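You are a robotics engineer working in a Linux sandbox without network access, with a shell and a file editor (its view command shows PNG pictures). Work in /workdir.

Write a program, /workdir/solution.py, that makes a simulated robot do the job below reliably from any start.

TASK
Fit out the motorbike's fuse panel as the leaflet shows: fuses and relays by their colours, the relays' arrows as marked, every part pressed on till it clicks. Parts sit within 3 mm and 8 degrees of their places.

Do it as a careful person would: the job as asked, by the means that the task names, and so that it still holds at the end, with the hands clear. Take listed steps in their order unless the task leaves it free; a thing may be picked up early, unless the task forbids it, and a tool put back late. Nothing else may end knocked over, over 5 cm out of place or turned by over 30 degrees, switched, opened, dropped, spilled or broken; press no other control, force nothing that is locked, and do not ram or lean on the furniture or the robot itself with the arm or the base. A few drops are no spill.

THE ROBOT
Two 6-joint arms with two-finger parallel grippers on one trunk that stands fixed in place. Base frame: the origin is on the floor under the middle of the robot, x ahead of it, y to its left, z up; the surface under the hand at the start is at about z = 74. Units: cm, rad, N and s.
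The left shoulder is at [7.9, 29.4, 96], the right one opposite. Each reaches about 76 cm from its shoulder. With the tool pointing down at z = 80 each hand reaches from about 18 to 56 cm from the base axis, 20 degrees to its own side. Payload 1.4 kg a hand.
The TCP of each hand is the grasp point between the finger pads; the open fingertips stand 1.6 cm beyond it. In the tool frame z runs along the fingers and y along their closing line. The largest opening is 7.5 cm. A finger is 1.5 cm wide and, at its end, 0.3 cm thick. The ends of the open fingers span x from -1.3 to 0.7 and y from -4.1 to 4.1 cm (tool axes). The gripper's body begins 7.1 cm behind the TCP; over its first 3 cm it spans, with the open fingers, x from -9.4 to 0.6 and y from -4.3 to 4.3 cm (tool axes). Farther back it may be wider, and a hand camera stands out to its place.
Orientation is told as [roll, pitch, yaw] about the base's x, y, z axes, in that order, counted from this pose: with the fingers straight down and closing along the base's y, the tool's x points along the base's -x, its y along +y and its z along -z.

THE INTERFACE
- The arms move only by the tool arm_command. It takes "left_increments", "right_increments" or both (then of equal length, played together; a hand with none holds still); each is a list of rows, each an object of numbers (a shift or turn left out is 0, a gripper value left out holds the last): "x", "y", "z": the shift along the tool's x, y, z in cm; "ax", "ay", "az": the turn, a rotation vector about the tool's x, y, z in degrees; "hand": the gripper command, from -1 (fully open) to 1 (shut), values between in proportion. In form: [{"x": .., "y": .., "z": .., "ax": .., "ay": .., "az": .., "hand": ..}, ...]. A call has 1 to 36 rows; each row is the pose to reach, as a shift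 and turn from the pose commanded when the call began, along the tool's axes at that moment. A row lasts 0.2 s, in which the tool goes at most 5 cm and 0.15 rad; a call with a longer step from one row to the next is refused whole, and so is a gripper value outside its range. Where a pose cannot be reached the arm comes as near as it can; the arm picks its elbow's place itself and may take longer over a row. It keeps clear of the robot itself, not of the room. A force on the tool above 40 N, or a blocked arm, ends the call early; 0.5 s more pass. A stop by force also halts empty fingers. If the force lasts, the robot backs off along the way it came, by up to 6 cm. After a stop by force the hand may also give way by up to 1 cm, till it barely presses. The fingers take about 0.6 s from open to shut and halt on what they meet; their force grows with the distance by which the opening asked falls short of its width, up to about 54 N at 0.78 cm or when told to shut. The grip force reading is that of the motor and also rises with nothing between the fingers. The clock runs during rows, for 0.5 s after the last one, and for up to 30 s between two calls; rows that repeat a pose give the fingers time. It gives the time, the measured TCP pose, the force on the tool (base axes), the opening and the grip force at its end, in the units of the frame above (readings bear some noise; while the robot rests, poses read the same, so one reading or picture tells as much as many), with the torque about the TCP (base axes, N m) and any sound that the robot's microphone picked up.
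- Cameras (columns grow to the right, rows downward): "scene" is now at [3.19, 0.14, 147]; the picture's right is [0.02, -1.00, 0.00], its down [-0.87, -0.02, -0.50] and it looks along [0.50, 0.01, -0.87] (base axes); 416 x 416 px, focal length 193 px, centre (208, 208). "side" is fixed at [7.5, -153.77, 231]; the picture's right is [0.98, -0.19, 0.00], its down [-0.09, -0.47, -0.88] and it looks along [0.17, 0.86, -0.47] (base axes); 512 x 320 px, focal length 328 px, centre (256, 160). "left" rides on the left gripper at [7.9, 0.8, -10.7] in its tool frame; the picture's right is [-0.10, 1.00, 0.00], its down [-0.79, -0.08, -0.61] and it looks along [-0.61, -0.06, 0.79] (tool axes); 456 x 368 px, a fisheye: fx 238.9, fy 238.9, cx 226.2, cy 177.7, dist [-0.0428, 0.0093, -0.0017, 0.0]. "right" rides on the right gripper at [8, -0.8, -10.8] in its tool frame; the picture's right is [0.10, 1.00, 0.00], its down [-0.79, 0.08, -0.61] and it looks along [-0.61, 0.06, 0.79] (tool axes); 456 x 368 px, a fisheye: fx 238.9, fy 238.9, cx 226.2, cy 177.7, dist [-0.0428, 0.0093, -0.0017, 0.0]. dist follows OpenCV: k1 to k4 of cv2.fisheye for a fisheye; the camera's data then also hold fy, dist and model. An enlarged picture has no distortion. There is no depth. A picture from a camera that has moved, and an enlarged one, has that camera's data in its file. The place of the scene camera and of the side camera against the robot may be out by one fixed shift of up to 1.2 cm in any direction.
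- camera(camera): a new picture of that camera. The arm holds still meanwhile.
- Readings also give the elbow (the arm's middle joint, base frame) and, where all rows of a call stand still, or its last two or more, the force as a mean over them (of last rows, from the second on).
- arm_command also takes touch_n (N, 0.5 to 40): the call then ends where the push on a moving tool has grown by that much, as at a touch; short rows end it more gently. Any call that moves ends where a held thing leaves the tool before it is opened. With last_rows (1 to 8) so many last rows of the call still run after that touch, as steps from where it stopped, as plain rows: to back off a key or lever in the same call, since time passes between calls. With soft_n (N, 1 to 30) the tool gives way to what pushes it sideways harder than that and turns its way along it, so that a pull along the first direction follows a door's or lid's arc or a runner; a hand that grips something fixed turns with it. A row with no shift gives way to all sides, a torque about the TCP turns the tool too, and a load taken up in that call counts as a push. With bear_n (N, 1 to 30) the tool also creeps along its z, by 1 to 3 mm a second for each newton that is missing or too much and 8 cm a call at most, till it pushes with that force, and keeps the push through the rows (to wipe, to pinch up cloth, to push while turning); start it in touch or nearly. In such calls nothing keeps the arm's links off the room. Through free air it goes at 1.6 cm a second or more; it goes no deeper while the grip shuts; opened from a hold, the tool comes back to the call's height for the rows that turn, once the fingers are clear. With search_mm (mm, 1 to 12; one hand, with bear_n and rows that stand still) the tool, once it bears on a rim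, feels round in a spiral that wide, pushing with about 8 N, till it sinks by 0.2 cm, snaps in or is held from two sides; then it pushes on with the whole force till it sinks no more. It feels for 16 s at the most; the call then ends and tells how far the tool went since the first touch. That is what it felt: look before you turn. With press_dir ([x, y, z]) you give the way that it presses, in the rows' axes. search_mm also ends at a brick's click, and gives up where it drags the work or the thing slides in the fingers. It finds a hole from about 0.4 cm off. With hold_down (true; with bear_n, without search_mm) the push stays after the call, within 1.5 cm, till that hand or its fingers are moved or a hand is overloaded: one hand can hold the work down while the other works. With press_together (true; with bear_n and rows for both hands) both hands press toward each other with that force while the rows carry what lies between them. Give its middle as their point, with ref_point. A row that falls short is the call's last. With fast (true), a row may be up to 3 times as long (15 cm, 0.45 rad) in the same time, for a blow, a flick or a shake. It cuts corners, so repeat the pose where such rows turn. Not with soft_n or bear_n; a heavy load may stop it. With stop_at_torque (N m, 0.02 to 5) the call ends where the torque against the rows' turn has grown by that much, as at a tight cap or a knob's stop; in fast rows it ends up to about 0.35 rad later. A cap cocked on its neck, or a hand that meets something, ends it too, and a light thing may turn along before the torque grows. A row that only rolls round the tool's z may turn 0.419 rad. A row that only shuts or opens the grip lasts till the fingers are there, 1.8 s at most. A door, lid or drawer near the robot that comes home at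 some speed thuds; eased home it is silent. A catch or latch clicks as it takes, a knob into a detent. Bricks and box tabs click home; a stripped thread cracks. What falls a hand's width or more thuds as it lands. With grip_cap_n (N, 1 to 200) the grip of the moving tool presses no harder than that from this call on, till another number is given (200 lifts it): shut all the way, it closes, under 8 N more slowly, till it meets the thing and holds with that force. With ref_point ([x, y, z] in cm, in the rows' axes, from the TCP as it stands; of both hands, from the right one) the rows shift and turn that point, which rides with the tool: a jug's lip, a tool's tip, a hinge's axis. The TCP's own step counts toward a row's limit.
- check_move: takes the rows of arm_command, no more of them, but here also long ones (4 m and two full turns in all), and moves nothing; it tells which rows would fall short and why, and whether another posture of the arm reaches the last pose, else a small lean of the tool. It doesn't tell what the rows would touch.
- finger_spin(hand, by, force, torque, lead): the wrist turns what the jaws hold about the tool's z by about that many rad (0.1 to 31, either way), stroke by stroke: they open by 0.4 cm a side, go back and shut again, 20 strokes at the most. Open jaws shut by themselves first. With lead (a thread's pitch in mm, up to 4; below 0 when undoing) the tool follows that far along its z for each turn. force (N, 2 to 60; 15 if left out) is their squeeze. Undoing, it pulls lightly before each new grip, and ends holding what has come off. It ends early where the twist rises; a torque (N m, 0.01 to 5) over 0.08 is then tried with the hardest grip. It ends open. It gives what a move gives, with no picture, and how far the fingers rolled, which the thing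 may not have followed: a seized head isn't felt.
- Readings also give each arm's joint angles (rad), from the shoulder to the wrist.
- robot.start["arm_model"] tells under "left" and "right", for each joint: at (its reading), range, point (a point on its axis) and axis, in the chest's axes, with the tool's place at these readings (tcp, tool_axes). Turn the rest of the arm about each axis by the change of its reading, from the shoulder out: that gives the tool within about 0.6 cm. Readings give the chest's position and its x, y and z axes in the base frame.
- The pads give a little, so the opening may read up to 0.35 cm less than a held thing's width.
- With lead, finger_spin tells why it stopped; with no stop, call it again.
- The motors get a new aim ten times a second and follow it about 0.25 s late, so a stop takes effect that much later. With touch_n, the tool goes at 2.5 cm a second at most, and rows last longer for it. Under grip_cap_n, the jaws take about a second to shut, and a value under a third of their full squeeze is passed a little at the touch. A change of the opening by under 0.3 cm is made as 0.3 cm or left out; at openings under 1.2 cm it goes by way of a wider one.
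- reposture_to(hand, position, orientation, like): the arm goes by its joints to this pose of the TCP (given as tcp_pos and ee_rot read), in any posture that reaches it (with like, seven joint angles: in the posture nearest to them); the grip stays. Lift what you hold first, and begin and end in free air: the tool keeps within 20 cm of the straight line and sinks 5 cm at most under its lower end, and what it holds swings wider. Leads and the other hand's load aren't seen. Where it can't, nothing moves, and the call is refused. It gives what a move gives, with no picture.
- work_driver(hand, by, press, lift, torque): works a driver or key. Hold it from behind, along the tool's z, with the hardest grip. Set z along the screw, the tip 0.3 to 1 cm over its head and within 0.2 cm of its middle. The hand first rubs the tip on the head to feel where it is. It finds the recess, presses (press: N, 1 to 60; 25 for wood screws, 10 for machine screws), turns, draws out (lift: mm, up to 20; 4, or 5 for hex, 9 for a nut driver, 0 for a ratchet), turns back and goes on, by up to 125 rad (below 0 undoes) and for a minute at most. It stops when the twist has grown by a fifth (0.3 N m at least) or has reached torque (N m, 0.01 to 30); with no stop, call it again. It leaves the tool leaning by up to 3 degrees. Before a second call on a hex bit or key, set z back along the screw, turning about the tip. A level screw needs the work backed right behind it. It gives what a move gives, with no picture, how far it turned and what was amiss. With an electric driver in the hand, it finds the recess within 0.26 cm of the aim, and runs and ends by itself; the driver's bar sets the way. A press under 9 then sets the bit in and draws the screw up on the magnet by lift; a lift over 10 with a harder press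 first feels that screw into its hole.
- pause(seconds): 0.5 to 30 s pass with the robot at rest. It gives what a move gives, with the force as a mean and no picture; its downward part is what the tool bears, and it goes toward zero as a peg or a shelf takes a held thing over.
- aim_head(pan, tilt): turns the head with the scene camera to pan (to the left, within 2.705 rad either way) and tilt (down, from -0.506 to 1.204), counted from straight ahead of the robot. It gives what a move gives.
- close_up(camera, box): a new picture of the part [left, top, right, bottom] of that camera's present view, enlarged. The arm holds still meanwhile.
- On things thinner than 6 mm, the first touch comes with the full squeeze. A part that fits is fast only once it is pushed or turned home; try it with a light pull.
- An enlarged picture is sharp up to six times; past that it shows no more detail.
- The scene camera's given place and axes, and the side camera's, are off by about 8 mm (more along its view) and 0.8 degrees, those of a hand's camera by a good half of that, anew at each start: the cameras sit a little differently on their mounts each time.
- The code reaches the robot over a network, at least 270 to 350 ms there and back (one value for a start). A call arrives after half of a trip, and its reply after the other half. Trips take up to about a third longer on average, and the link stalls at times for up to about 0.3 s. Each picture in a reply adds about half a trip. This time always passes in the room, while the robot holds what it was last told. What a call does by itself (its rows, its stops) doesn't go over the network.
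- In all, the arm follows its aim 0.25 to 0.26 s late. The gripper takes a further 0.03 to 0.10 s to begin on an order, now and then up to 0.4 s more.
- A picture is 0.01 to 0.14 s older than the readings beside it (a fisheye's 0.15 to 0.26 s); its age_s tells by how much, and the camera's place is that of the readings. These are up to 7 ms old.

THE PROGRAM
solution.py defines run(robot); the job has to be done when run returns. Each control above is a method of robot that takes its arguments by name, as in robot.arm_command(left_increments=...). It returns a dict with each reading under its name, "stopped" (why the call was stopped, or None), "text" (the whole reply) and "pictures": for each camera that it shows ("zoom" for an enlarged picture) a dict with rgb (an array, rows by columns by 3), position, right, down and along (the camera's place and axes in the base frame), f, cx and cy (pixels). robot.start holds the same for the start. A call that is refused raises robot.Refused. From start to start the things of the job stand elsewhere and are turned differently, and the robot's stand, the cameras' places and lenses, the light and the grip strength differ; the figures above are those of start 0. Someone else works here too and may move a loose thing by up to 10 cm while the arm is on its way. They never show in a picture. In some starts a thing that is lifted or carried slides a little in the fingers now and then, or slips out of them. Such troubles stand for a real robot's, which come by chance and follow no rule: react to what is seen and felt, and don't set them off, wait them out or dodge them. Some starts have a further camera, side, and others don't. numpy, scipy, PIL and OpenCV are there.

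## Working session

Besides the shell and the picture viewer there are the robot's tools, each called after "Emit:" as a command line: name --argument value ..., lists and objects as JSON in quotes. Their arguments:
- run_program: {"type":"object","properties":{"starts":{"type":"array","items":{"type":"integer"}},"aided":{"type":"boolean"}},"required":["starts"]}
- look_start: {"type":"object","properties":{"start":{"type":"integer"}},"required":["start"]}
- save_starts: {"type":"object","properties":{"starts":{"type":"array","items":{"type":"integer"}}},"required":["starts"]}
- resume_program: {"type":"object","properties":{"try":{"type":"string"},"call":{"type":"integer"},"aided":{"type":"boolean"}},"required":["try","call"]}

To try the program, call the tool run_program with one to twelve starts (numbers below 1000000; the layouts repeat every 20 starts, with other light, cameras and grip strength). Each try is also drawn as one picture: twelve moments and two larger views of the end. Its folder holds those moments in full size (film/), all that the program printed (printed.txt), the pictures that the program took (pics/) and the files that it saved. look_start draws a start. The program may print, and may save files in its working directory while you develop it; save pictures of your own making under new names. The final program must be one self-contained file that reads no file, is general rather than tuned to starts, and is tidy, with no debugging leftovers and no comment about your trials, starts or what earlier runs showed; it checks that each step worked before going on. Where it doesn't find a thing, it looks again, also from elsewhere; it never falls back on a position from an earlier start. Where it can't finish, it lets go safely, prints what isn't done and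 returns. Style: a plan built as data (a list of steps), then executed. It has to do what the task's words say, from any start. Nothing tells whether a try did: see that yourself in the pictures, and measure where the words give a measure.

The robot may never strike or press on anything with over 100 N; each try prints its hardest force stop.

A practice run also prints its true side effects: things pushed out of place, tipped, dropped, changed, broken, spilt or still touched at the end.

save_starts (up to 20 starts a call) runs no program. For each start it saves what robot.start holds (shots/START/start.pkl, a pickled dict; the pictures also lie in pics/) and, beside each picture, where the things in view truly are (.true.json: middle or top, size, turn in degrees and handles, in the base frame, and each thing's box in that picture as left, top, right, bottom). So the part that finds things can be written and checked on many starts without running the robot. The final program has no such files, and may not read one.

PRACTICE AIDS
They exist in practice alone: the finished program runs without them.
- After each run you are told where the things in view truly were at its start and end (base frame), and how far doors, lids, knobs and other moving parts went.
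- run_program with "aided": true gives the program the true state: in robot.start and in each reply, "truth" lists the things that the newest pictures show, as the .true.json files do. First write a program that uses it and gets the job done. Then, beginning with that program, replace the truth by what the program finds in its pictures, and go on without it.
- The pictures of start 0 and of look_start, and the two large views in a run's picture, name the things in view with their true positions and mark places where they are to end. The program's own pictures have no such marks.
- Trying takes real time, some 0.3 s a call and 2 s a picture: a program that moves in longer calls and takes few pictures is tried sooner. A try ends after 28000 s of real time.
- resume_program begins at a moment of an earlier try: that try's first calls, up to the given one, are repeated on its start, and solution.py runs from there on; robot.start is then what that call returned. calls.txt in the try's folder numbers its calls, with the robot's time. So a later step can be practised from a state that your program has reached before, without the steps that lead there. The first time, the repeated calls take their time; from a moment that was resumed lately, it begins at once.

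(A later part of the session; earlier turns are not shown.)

```bash
cd /workdir && ls -la && cat vis.py
```

```text
total 92
drwxr-xr-x  7 agent agent  4096 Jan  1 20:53 .
drwxr-xr-x 22 root  root   4096 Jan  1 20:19 ..
drwxr-xr-x  2 agent agent  4096 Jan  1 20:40 __pycache__
-rw-r--r--  1 agent agent  1948 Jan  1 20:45 dev.py
-rw-r--r--  1 agent agent  2301 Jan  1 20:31 kin.py
-rw-r--r--  1 agent agent   715 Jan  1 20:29 mont.py
-rw-r--r--  1 agent agent  2883 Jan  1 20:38 mv.py
drwxr-xr-x  2 agent agent  4096 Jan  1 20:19 pics
drwxr-xr-x 11 agent agent  4096 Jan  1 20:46 runs
drwxr-xr-x 22 agent agent  4096 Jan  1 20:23 shots
-rw-r--r--  1 agent agent  1665 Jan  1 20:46 solution.py
drwxr-xr-x  3 agent agent  4096 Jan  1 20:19 start0
-rw-r--r--  1 agent agent  1148 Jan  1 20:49 t_cal.py
-rw-r--r--  1 agent agent  1723 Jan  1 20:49 t_cal2.py
-rw-r--r--  1 agent agent  2608 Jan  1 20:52 t_fing.py
-rw-r--r--  1 agent agent  1937 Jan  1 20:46 t_panel.py
-rw-r--r--  1 agent agent  3215 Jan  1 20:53 t_parts.py
-rw-r--r--  1 agent agent   179 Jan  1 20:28 truth.py
-rw-r--r--  1 agent agent 15612 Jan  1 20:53 vis.py
import copy
import cv2
import numpy as np
from kin import rv, vr, pose, inv


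def unit(v):
    v = np.asarray(v, float)
    return v / (np.linalg.norm(v, axis=-1, keepdims=True) + 1e-12)


def apply(T, X):
    return np.asarray(X) @ T[:3, :3].T + T[:3, 3]


def twist(x):
    return pose(rv(x[3:]), x[:3])


def untwist(T):
    return np.r_[T[:3, 3], vr(T[:3, :3])]


# name: (hue direction in degrees or None, brightness rank)
PAINTS = {'any': (None, 0), 'blue': (248, 0), 'red': (32, 0), 'green': (166, 0), 'yellow': (78, 0),
          'brass': (66, 0), 'wood': (56, 0), 'white': (None, 4), 'grey': (None, 3), 'dark': (None, 2),
          'black': (None, 1), 'metal': (None, 0), 'hidden': (None, 0)}
PAINT = {name: i for i, name in enumerate(PAINTS)}
HUE = np.array([(0, 0) if h is None else (np.cos(np.radians(h)), np.sin(np.radians(h))) for h, _ in PAINTS.values()])
RANK = np.array([r for _, r in PAINTS.values()])


def chroma(rgb):
    r, g, b = rgb[..., 0], rgb[..., 1], rgb[..., 2]
    return np.stack([r - g, (r + g) / 2 - b], -1) / (r + g + b + 25)[..., None]


def prism(outline, z0, z1, paint, at=(0, 0, 0), axes='xyz', radius=0.0, weight=1.0):
    """A convex outline drawn out along the last of the axes."""
    ends = [np.c_[outline, np.broadcast_to(z, len(outline))][:, [axes.index(a) for a in 'xyz']] + at for z in (z0, z1)]
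    return np.array(ends), paint, radius, weight


def box(at, size, paint, radius=0.0, weight=1.0):
    outline = np.array([(-1, -1), (1, -1), (1, 1), (-1, 1)]) * size[:2] / 2
    return prism(outline, -size[2] / 2, size[2] / 2, paint, at, radius=radius, weight=weight)


def circle(r, n=24, start=0.0):
    a = start + np.arange(n) * 2 * np.pi / n
    return r * np.c_[np.cos(a), np.sin(a)]


def collar(outer, inner, z0, z1, paint, at):
    n = len(outer)
    return [prism(np.array([outer[i], outer[(i + 1) % n], inner[(i + 1) % n], inner[i]]), z0, z1, paint, at) for i in range(n)]


class Shape:
    """A union of convex solids with their planes and edges."""

    def __init__(self, solids):
        self.solids = solids
        planes, edges = [], []
        for k, (ends, _, _, _) in enumerate(solids):
            lo, hi = ends
            n, mid = len(lo), ends.mean((0, 1))
            nxt = np.roll(np.arange(n), -1)
            N = np.vstack([np.cross(lo[nxt] + hi[nxt] - lo - hi, hi + hi[nxt] - lo - lo[nxt]),
                           np.cross(lo - mid, lo[nxt] - mid).sum(0), np.cross(hi - mid, hi[nxt] - mid).sum(0)])
            P = np.vstack([(lo + hi + lo[nxt] + hi[nxt]) / 4, lo.mean(0), hi.mean(0)])
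            N = unit(N) * np.sign(((P - mid) * N).sum(1))[:, None]
            planes.append(np.c_[N, (N * P).sum(1)])
            for i in range(n):
                edges += [(*lo[i], *lo[nxt[i]], *N[i], *N[n], k), (*hi[i], *hi[nxt[i]], *N[i], *N[n + 1], k),
                          (*lo[i], *hi[i], *N[i], *N[i - 1 if i else n - 1], k)]
        self.planes = planes
        edges = np.array(edges)
        self.a, self.b, self.n1, self.n2 = (edges[:, i:i + 3] for i in (0, 3, 6, 9))
        self.owner = edges[:, 12].astype(int)
        self.paint = np.array([PAINT[s[1]] for s in solids])
        self.radius = np.array([s[2] for s in solids])
        self.weight = np.array([s[3] for s in solids])
        self.points = np.vstack([s[0].reshape(-1, 3) for s in solids])
        self.centres = np.array([s[0].mean((0, 1)) for s in solids])
        self.spans = np.array([np.linalg.norm(s[0] - c, axis=-1).max() for s, c in zip(solids, self.centres)])

    def cast(self, eye, rays):
        """Distance, solid and face normal that each unit ray meets first."""
        depth, solid, normal = np.full(len(rays), np.inf), np.full(len(rays), -1), np.zeros((len(rays), 3))
        to = self.centres - eye
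        near = (to ** 2).sum(1) - np.maximum(rays @ to.T, 0) ** 2 < self.spans ** 2
        for k in np.flatnonzero(near.any(0)):
            i = np.flatnonzero(near[:, k])
            N, d = self.planes[k][:, :3], self.planes[k][:, 3]
            slope = rays[i] @ N.T
            t = (d - N @ eye) / np.where(np.abs(slope) < 1e-9, 1e-9, slope)
            enter = np.where(slope <= -1e-9, t, -np.inf)
            face, t0 = enter.argmax(1), enter.max(1)
            hit = (t0 < np.where(slope > -1e-9, t, np.inf).min(1)) & (t0 > 0) & (t0 < depth[i])
            depth[i[hit]], solid[i[hit]], normal[i[hit]] = t0[hit], k, N[face[hit]]
        return depth, solid, normal


class View:
    """An undistorted picture, its camera's pose, and the things that may hide others in it."""

    def __init__(self, picture, camera, screens=()):
        self.rgb = cv2.GaussianBlur(picture['rgb'].astype(np.float32), (0, 0), 0.7)
        self.f, self.c = picture['f'], np.array([picture['cx'], picture['cy']]) - 0.5
        self.camera, self.screens = camera, list(screens)
        self.size = np.array(self.rgb.shape[1::-1])

    def pixel(self, X):
        return X[..., :2] / np.maximum(X[..., 2:], 1e-3) * self.f + self.c

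    def project(self, X):
        return self.pixel(apply(inv(self.camera), X))

    def ray(self, u):
        u = np.asarray(u, float)
        return unit(np.concatenate([(u - self.c) / self.f, np.ones(u.shape[:-1] + (1,))], -1))

    def sample(self, u):
        u = u.astype(np.float32).reshape(len(u), -1, 2)
        return cv2.remap(self.rgb, u[..., 0], u[..., 1], cv2.INTER_LINEAR, borderMode=cv2.BORDER_REPLICATE)

    def crop(self, X, half, size):
        """The part within half (cm) of a point, as a square picture of that size."""
        x = apply(inv(self.camera), X)
        scale = size / (2 * half * self.f / x[2])
        corner = self.pixel(x) - (size - 1) / 2 / scale
        rgb = cv2.GaussianBlur(self.rgb, (0, 0), 0.35 / scale) if scale < 0.7 else self.rgb
        part = copy.copy(self)
        part.rgb = cv2.warpAffine(rgb, np.c_[np.eye(2), -corner] * scale, (size, size), borderMode=cv2.BORDER_REPLICATE)
        part.f, part.c, part.size = self.f * scale, (self.c - corner) * scale, np.array([size, size])
        return part

    def hidden(self, u, depth):
        out = np.zeros(len(u), bool)
        for shape, T in self.screens:
            M = inv(T) @ self.camera
            out |= shape.cast(M[:3, 3], self.ray(u) @ M[:3, :3].T)[0] < depth
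        return out


class Outline:
    """Points on the edges of a shape that a view should show."""

    def __init__(self, view, shape, T, spacing):
        M = inv(view.camera) @ T
        eye = inv(M)[:3, 3]
        s = shape
        f1, f2 = (((eye - s.a) * n).sum(1) > 0 for n in (s.n1, s.n2))
        A, B = apply(M, s.a), apply(M, s.b)
        length = np.minimum(np.linalg.norm(view.pixel(A) - view.pixel(B), axis=1), 3000)
        use = ((f1 != f2) | (f1 & ((s.n1 * s.n2).sum(1) < 0.8))) & (length > 1.5) & (np.minimum(A[:, 2], B[:, 2]) > 1)
        count = np.where(use & (s.weight[s.owner] > 0), np.ceil(length / spacing), 0).astype(int)
        e = np.repeat(np.arange(len(count)), count)
        t = (np.arange(len(e)) - np.repeat(np.cumsum(count) - count, count) + 0.5) / count[e]
        X = s.a[e] + t[:, None] * (s.b - s.a)[e]
        along, outward = unit(s.b - s.a)[e], (s.n1 + s.n2)[e]
        side = unit(np.cross(along, X - eye))
        side *= np.where((side * outward).sum(1) < 0, -1, 1)[:, None]
        rim = (f1 != f2)[e]
        inset = s.radius[s.owner[e], None] * (np.where(rim[:, None], side, unit(outward))
                                              - outward / (1.01 + (s.n1 * s.n2).sum(1))[e, None])
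        Xc = apply(M, X)
        u, depth = view.pixel(Xc), np.linalg.norm(Xc, axis=1)
        n = unit(view.pixel(apply(M, X + 0.01 * along)) - u) @ np.array([[0, 1], [-1, 0]])
        n *= np.where(((view.pixel(apply(M, X + 0.01 * side)) - u) * n).sum(1) < 0, -1, 1)[:, None]
        keep = np.flatnonzero(((u > 3) & (u < view.size - 4)).all(1))
        if len(keep):
            keep = keep[s.cast(eye, unit(X[keep] - eye))[0] > depth[keep] - 0.03]
        for shift in (-4, 4):
            keep = keep[~view.hidden(u[keep] + shift * n[keep], depth[keep] - 0.02)]
        (d0, k0, m0), (d1, k1, m1) = (s.cast(eye, view.ray(u[keep] + shift * n[keep]) @ M[:3, :3]) for shift in (-1.2, 1.2))
        p0, p1 = (np.where(k < 0, 0, s.paint[k]) for k in (k0, k1))
        real = ((p0 != p1) | ((m0 * m1).sum(1) < 0.8)) & (p0 != PAINT['hidden']) & (p1 != PAINT['hidden'])
        keep = keep[real]
        self.view, self.edge, self.t, self.inset = view, e[keep], t[keep], inset[keep]
        self.X, self.n = (X + inset)[keep], n[keep]
        self.u = view.pixel(apply(M, self.X))
        self.inner, self.outer = p0[real], p1[real]
        self.weight = (np.minimum(length / np.maximum(count, 1) / spacing, 1) * s.weight[s.owner])[self.edge] \
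            * np.where(self.inner == self.outer, 0.4, 1)

    def measure(self, reach):
        """Rate every offset along the normals as the place of the edge."""
        self.offsets = np.arange(-reach, reach + 1.0)
        if not len(self.u):
            self.rating = np.zeros((0, len(self.offsets)))
            return self
        line = self.u[:, None] + np.arange(-reach - 3, reach + 4.0)[:, None] * self.n[:, None]
        tangent = (self.n @ np.array([[0, 1], [-1, 0]]))[:, None]
        rgb = sum(self.view.sample(line + k * tangent) for k in (-1.5, 0, 1.5)) / 3
        step = np.linalg.norm(rgb[:, 2:] - rgb[:, :-2], axis=2)
        before, here, after = step[:, 1:-3], step[:, 2:-2], step[:, 3:-1]
        peak = (here >= before) & (here > after)
        self.exact = self.offsets + np.clip((after - before) / (2 * (2 * here - before - after) + 1e-6), -0.5, 0.5)
        inside, outside = (rgb[:, :-6] + rgb[:, 1:-5]) / 2, (rgb[:, 5:-1] + rgb[:, 6:]) / 2
        rating = peak * rate(inside, outside, here, self.inner[:, None], self.outer[:, None])
        self.rating = rating * ((line[:, 3:-3] > 1) & (line[:, 3:-3] < self.view.size - 2)).all(2)
        return self

    def match(self, shift, blur):
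        """Where each edge lies if it is expected at shift, and how sure that is."""
        w = self.rating * np.exp(-0.5 * ((self.exact - shift[:, None]) / blur) ** 2)
        total = w.sum(1)
        return (w * self.exact).sum(1) / (total + 1e-9), total / (total + 0.25), w.max(1, initial=0)

    def slopes(self, T):
        M = inv(self.view.camera) @ T
        X = apply(M, self.X)
        g = self.view.f / X[:, 2:] * np.c_[self.n, -(self.n * X[:, :2]).sum(1) / X[:, 2]] @ M[:3, :3]
        return ((self.view.pixel(X) - self.u) * self.n).sum(1), np.c_[g, np.cross(self.X, g)]


def likeness(rgb, paint):
    """How much colours look like a paint that has a hue."""
    c = chroma(rgb)
    strength = (c * HUE[paint]).sum(-1)
    return smooth(strength, 0.02, 0.12) * smooth(strength / (np.linalg.norm(c, axis=-1) + 1e-6), 0.7, 0.9)


def rate(inside, outside, step, inner, outer):
    """How well a step between two colours fits an edge between two paints, from 0 to 1."""
    rating = step ** 2 / (step ** 2 + (5 + 0.045 * (inside + outside).mean(-1)) ** 2)
    for paint, own, other in ((inner, inside, outside), (outer, outside, inside)):
        hue = HUE[paint]
        vivid = likeness(own, paint) * np.where(inner != outer, smooth(((chroma(own) - chroma(other)) * hue).sum(-1), 0, 0.08), 1)
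        plain = 1 - 0.9 * smooth(np.linalg.norm(chroma(own), axis=-1), 0.14, 0.3)
        rating = rating * np.where(hue.any(-1), vivid, np.where(paint > 0, plain, 1))
    sign = np.sign(RANK[inner] - RANK[outer]) * (RANK[inner] * RANK[outer] > 0)
    return rating * np.where(sign * (inside - outside).sum(-1) < 0, 0.1, 1)


def smooth(x, lo, hi):
    t = np.clip((x - lo) / (hi - lo), 0, 1)
    return t * t * (3 - 2 * t)


def doubt(shift, turn, frame=np.eye(4)):
    """Information matrix for standard deviations (cm, degrees) along the axes of a frame given in the thing's own."""
    F = inv(frame)
    A = np.block([[F[:3, :3], np.cross(F[:3, 3], F[:3, :3].T).T], [np.zeros((3, 3)), F[:3, :3]]])
    sigma = np.r_[np.broadcast_to(shift, 3), np.radians(np.broadcast_to(turn, 3))]
    return A.T @ np.diag(sigma ** -2.0) @ A


class Fit:
    """The pose of a shape that best explains the edges in some views, given a prior."""

    def __init__(self, views, shape, T, info, reach, spacing=7, prior=None, stages=None):
        prior = T if prior is None else prior
        stages = stages or [r for r in (reach, reach / 2.2) if r > 6] + [6, 4]
        for r in stages:
            self.outlines = [Outline(v, shape, T, spacing).measure(int(r * 1.3) + 1) for v in views]
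            lines = [o for o in self.outlines if len(o.u)]
            H = info
            for blur in np.geomspace(r / 1.7, max(r / 4.5, 1.0), 6):
                H, g = info.copy(), info @ untwist(inv(T) @ prior)
                for o in lines:
                    shift, J = o.slopes(T)
                    place, sure, _ = o.match(shift, blur)
                    w = sure * o.weight * spacing / 14 / blur ** 2
                    H += (J.T * w) @ J
                    g += J.T @ (w * (place - shift))
                T = T @ twist(1.25 * np.linalg.solve(H, g))
        self.T, self.info = T, H
        self.support = [o.match(o.slopes(T)[0], 1.5)[2] if len(o.u) else np.zeros(0) for o in self.outlines]
        self.length = sum(o.weight.sum() for o in self.outlines) * spacing
        self.found = sum(s @ o.weight for s, o in zip(self.support, self.outlines)) * spacing
        self.score = self.found / (self.length + 20)


def candidates(view, shape, poses, radius, count, pixels=56):
    """The best of some poses that share about one place, each slid across the picture to where it fits."""
    middle = (shape.points.min(0) + shape.points.max(0)) / 2
    span = np.linalg.norm(shape.points - middle, axis=1).max()
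    half = 1.15 * span + radius
    size = int(half * pixels / span)
    small = view.crop(apply(poses[0], middle), half, size)
    slide = np.arange(-int(radius * size / half / 2), radius * size / half / 2, 1.5).astype(int)
    grid = np.mgrid[:size, :size][::-1].transpose(1, 2, 0)
    maps, found = {}, []

    def evidence(inner, outer, way):
        if (inner, outer, way) not in maps:
            a, b, c, d = (small.sample(grid + k * circle(1, 16)[way]) for k in (-2, -1, 1, 2))
            m = rate(a, d, 0.7 * np.linalg.norm(c - b, axis=-1), inner, outer)
            across = np.linalg.norm(np.subtract(*(small.sample(grid + k * circle(1, 16)[(way + 4) % 16]) for k in (-1, 1))), axis=-1)
            m = (m * smooth(np.linalg.norm(c - b, axis=-1) / (across + 1), 1.0, 2.2)).astype(np.float32)
            m = 0.4 * m + 0.4 * cv2.dilate(m, np.ones((3, 3))) + 0.2 * cv2.dilate(m, np.ones((5, 5)))
            maps[inner, outer, way] = np.pad(m, size)
        return maps[inner, outer, way]

    for T in poses:
        o = Outline(small, shape, T, 4)
        ways = np.round(np.arctan2(o.n[:, 1], o.n[:, 0]) * 8 / np.pi).astype(int) % 16
        lo, hi = size + slide[0], size + slide[-1] + 1
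        total = np.zeros((hi - lo, hi - lo), np.float32)
        for (x, y), inner, outer, way, w in zip(np.round(o.u).astype(int), o.inner, o.outer, ways, o.weight):
            total += w * evidence(inner, outer, way)[y + lo:y + hi, x + lo:x + hi]
        y, x = np.unravel_index(total.argmax(), total.shape)
        X = apply(inv(small.camera) @ T, middle)
        moved = small.ray(small.pixel(X) + [x + slide[0], y + slide[0]]) * np.linalg.norm(X) - X
        found.append((total.max() / (o.weight.sum() + 15), pose(p=small.camera[:3, :3] @ moved) @ T))
    found.sort(key=lambda f: -f[0])
    return [T for _, T in found[:count]]
```

```bash
cd /workdir && cat kin.py mv.py dev.py truth.py mont.py solution.py
```

```text
import numpy as np
from scipy.spatial.transform import Rotation as Rot
def rv(v): return Rot.from_rotvec(np.asarray(v,float)).as_matrix()
def vr(R): return Rot.from_matrix(R).as_rotvec()
def pose(R=None,p=(0,0,0)):
    T=np.eye(4)
    if R is not None: T[:3,:3]=R
    T[:3,3]=p
    return T
def inv(T):
    return pose(T[:3,:3].T,-T[:3,:3].T@T[:3,3])
DOWN=np.diag([-1.,1.,-1.])
def read_pose(r,h):
    return pose(Rot.from_euler('xyz',r[h+'_ee_rot']).as_matrix()@DOWN,r[h+'_tcp_pos'])
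J=[0,1,3,4,5,6]
class Arm:
    def __init__(s,start,h):
        m=start['arm_model'][h]; s.h=h; s.sg=1 if h=='left' else -1
        s.chest=np.array(start['chest position'])
        s.at=np.array(m['at'])[J]; s.lim=np.array(m['range'])[J]
        s.pt=np.array(m['point'])[J]+s.chest; s.ax=np.array(m['axis'])[J]
        s.ax/=np.linalg.norm(s.ax,axis=1)[:,None]
        s.T0=pose(Rot.from_matrix(np.array(m['tool_axes']).T).as_matrix(),np.array(m['tcp'])+s.chest)
    def fk(s,q,full=False):
        T=np.eye(4); P=[];A=[]
        for i in range(6):
            P.append(T[:3,:3]@s.pt[i]+T[:3,3]);A.append(T[:3,:3]@s.ax[i])
            R=rv(s.ax[i]*(q[i]-s.at[i])); T=T@pose(R,s.pt[i]-R@s.pt[i])
        T=T@s.T0
        return (T,np.array(P),np.array(A)) if full else T
    def ik(s,T):
        T=np.asarray(T); R=T[...,:3,:3]; p=T[...,:3,3]
        W=p-R@np.array([4.35,0,16.67])-s.pt[0]*[1,1,0]-[0,0,s.chest[2]]
        az=np.arctan2(W[...,1],W[...,0]); r=np.hypot(W[...,0],W[...,1])-2.0
        e=np.stack([np.cos(az),np.sin(az),0*az],-1); n=np.stack([-np.sin(az),np.cos(az),0*az],-1)
        z=R[...,:,2]; ze=(z*e).sum(-1); zn=(z*n).sum(-1)
        phi=np.arctan2(ze,z[...,2])%(2*np.pi)
        q5=np.pi/2+s.sg*np.arcsin(np.clip(zn,-1,1))
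        a5=-np.cos(phi)[...,None]*e+np.sin(phi)[...,None]*np.array([0,0,1.])
        q6=s.sg*np.arctan2(-(a5*R[...,:,1]).sum(-1)*-1,-(a5*R[...,:,0]).sum(-1))*-1
        u=r-7.38*np.sin(phi); v=W[...,2]-7.38*np.cos(phi)
        L1,L2=26.4,25.224
        c=(u*u+v*v-L1*L1-L2*L2)/(2*L1*L2)
        b=np.arccos(np.clip(c,-1,1))
        q2=np.arctan2(u,v)-np.arctan2(L2*np.sin(b),L1+L2*np.cos(b))
        q3=b+0.2402
        q=np.stack([-s.sg*az,q2,q3,phi-q2-q3,q5,q6],-1)
        margin=np.minimum(np.minimum(q-s.lim[:,0],s.lim[:,1]-q).min(-1),b-0.2)
        return q,margin
from kin import *
def tool(yaw=0,tilt=0,azim=0):
    """fingers down, turned by yaw; then leaning by tilt so that they point toward azimuth azim (deg)"""
    a=np.radians(azim)
    return rv(np.radians(tilt)*np.array([np.sin(a),-np.cos(a),0]))@rv([0,0,np.radians(yaw)])@DOWN
def row(T0,T,hand=None):
    D=inv(T0)@T; a=np.degrees(vr(D[:3,:3]))
    r=dict(zip(('x','y','z','ax','ay','az'),map(float,[*D[:3,3],*a])))
    if hand is not None: r['hand']=hand
    return r
class Bot:
    def __init__(s,robot):
        s.r=robot; s.last=robot.start
        s.arm={h:Arm(robot.start,h) for h in('left','right')}
    def T(s,h): return read_pose(s.last,h)
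    def q(s,h): return np.array(s.last[h+'_joint angles'])[J]
    def cmd(s,**k):
        s.last=s.r.arm_command(**k); return s.last
    def jmove(s,h,T,hand=None):
        a=s.arm[h]; q1,m=a.ik(T)
        if m<0: print('unreachable',h,q1,m); return False
        q0=a.ik(s.T(h))[0]
        P=[a.fk(q0+(q1-q0)*t) for t in np.linspace(0,1,21)]
        n=max(max(np.linalg.norm((inv(A)@B)[:3,3])/4.0,np.linalg.norm(vr((inv(A)@B)[:3,:3]))/0.13) for A,B in zip(P,P[1:]))*20
        n=int(np.ceil(n))+1
        P=[a.fk(q0+(q1-q0)*t) for t in np.linspace(0,1,n+1)]
        for i in range(0,n,34):
            s.cmd(**{h+'_increments':[row(P[i],B,hand) for B in P[i+1:i+35]]})
        return True
    def lmove(s,h,T,hand=None,step=3.0,hold=0,**k):
        D=inv(s.T(h))@T; w=vr(D[:3,:3])
        n=int(np.ceil(max(np.linalg.norm(D[:3,3])/step,np.linalg.norm(w)/0.12,1)))
        rows=[row(np.eye(4),pose(rv(w*t),D[:3,3]*t),hand) for t in np.arange(1,n+1)/n]
        return s.cmd(**{h+'_increments':rows+rows[-1:]*hold},**k)
import cv2,pickle
def cam_pose(p):
    return pose(Rot.from_matrix(np.array([p['right'],p['down'],p['along']]).T).as_matrix(),p['position'])
def fish(p,X):
    X=np.asarray(X,float); r=np.hypot(X[...,0],X[...,1])+1e-9; th=np.arctan2(r,X[...,2]); k=p['dist']
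    d=th*(1+k[0]*th**2+k[1]*th**4+k[2]*th**6+k[3]*th**8)
    return np.stack([p['cx']+p['f']*d*X[...,0]/r,p['cy']+p['fy']*d*X[...,1]/r],-1)
def mount(b,h): return inv(read_pose(b.r.start,h))@cam_pose(b.r.start['pictures'][h])
def zoom(b,h,X,half,tag=None):
    p=b.r.start['pictures'][h]; C=b.T(h)@mount(b,h); x=(inv(C)@np.r_[X,1])[:3]
    u=fish(p,x); s=p['f']*half/np.linalg.norm(x)
    box=[max(0,u[0]-s),max(0,u[1]-s),min(456,u[0]+s),min(368,u[1]+s)]
    r=b.r.close_up(camera=h,box=[int(round(v)) for v in box])
    z=r['pictures']['zoom']
    if tag: keep(b,z,h,tag)
    return z
def keep(b,z,h,tag):
    pickle.dump(dict(z,hand=h,read={k:v for k,v in b.last.items() if k not in('pictures','text')}),open(f'v_{tag}.pkl','wb'))
    cv2.imwrite(f'v_{tag}.png',z['rgb'][...,::-1])
def view_pose(b,h,X,R,dist,ray=(0,-0.35,1)):
    M=mount(b,h); ray=np.array(ray,float); ray/=np.linalg.norm(ray)
    return pose(R,np.array(X)-R@(M[:3,3]+M[:3,:3]@ray*dist))
import pickle,glob,cv2,numpy as np
from vis import *; from kin import *; from mv import cam_pose; from mont import mont
np.set_printoptions(precision=3,suppress=True,linewidth=170)
def load(f):
    z=pickle.load(open(f,'rb')); v=View(z,cam_pose(z)); v.z=z; v.name=f; return v
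def draw(v,shape,T,scale=1.5,gamma=0.7,spacing=5):
    im=(255*(np.clip(v.rgb[...,::-1],0,255)/255.)**gamma).astype(np.uint8); im=cv2.resize(im,None,fx=scale,fy=scale,interpolation=cv2.INTER_CUBIC)
    for sh,TT in (zip(shape,T) if isinstance(shape,list) else [(shape,T)]):
        o=Outline(v,sh,TT,spacing).measure(5)
        if not len(o.u): continue
        s=o.match(np.zeros(len(o.u)),1.5)[2]
        for u,k in zip(o.u,s): cv2.circle(im,tuple(int(round(((a+.5)*scale-.5)*8)) for a in u),7,(0,255,0) if k>.35 else (255,0,255),-1,cv2.LINE_AA,3)
    return im
def refine(build,P,items,free=None,iters=4,sig=0.3):
    """items: list of [view,T]; fit dims P and poses"""
    free=free or list(P); P0=dict(P)
    for it in range(iters):
        S=build(P); D=[build({**P,k:P[k]+1e-3}) for k in free]
        H=np.diag([(1/sig**2)]*len(free)); g=np.array([(P0[k]-P[k])/sig**2 for k in free]); sc=[]
        for item in items:
            v,T=item; info=doubt(3,10); f=Fit([v],S,T,info,6); item[1]=T=f.T; sc.append(f.score)
            o=Outline(v,S,T,5).measure(10); sh,J=o.slopes(T); pl,sure,_=o.match(sh,max(4-it,1.3))
            w=sure*o.weight
            X=lambda s:s.a[o.edge]+o.t[:,None]*(s.b-s.a)[o.edge]
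            K=np.array([((X(d)-X(S))*J[:,:3]).sum(1)/1e-3 for d in D]).T
            A=(J.T*w)@J+info; B=(J.T*w)@K; r=pl-sh
            H+=(K.T*w)@K-B.T@np.linalg.solve(A,B); g+=K.T@(w*r)-B.T@np.linalg.solve(A,J.T@(w*r))
        dx=np.linalg.solve(H,g)
        for k,d in zip(free,dx): P[k]+=d
        print(it,np.round(sc,2))
    sd=np.sqrt(np.diag(np.linalg.inv(H)))
    print(', '.join('%s=%.3f(%d)'%(k,P[k],s*1000) for k,s in zip(free,sd)))
    return P
import json,glob
def truth(s):
    T={}
    for f in glob.glob(f'/workdir/shots/{s}/pics/*.true.json'):
        for t in json.load(open(f))['things']: T[t['name']]=t
    return T
import sys,cv2,numpy as np
def mont(files,out,cols=2,scale=2):
    ims=[cv2.imread(f) if isinstance(f,str) else f for f in files]
    ims=[cv2.resize(i,None,fx=scale,fy=scale,interpolation=cv2.INTER_CUBIC) for i in ims]
    h=max(i.shape[0] for i in ims); w=max(i.shape[1] for i in ims)
    rows=(len(ims)+cols-1)//cols
    M=np.zeros((rows*h,cols*w,3),np.uint8)
    for k,i in enumerate(ims):
        r,c=divmod(k,cols); M[r*h:r*h+i.shape[0],c*w:c*w+i.shape[1]]=i
        if isinstance(files[k],str): cv2.putText(M,'/'.join(files[k].split('/')[-3::2])[-28:],(c*w+2,r*h+12),0,0.45,(0,255,255),1)
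    cv2.imwrite(out,M)
if __name__=='__main__':
    mont(sys.argv[4:],sys.argv[1],int(sys.argv[2]),float(sys.argv[3]))
import sys,os,time; sys.path.insert(0,'/workdir')
from mv import *
from truth import truth
def run(robot):
    b=Bot(robot); rng=np.random.default_rng(1)
    P=np.array([41.,17,78]) if robot.start['left_tcp_pos']==pickle.load(open('/workdir/shots/1/start.pkl','rb'))['left_tcp_pos'] else np.array([51.,2,78])
    b.jmove('right',pose(tool(yaw=-50),[24,-56,100]))
    for h,sg in(('left',1),('right',-1)):
        a=b.arm[h]; L=[]
        while len(L)<20:
            R=tool(rng.uniform(-110,110),rng.uniform(0,40),rng.uniform(-180,180))
            T=view_pose(b,h,P,R,rng.uniform(20,28),ray=(rng.uniform(-.2,.2),-0.3,1))
            q,m=a.ik(T); C=T@mount(b,h)
            if m>0.08 and T[2,3]>87 and T[0,3]<P[0]+8 and C[2,3]>92: L.append((q,T))
        q=b.q(h); k=0
        while L:
            i=int(np.argmin([np.abs(x[0]-q).max() for x in L])); q,T=L.pop(i)
            b.jmove(h,T); b.last=robot.pause(seconds=0.5)
            zoom(b,h,P,11,f'{h[0]}{k:02d}'); k+=1
            print(h,np.round((b.T(h)-T)[:3,3],2),np.round(np.degrees(b.q(h)-q),1),b.last[h+'_contact_force'])
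        b.jmove(h,view_pose(b,h,P,tool(-sg*10,15,-sg*30),22,ray=(0,-0.3,1)))
        for ax in 'xyz':
            for d in (.1,.1,.1,.1,.1,-.1,-.1,-.1,-.1,-.1,-.1):
                T=b.T(h); b.cmd(**{h+'_increments':[{ax:d}]})
                print(ax,d,np.round((inv(T)@b.T(h))[:3,3],2),b.last[h+'_contact_force']) if h=='left' else None
            if h=='left':
              for d in (1,-1):
                b.cmd(**{h+'_increments':[{ax:d},{ax:0}]}); b.last=robot.pause(seconds=0.5); zoom(b,h,P,11,f'{h[0]}{k:02d}'); k+=1
        b.jmove(h,pose(tool(yaw=sg*50),[24,sg*56,100]))
```

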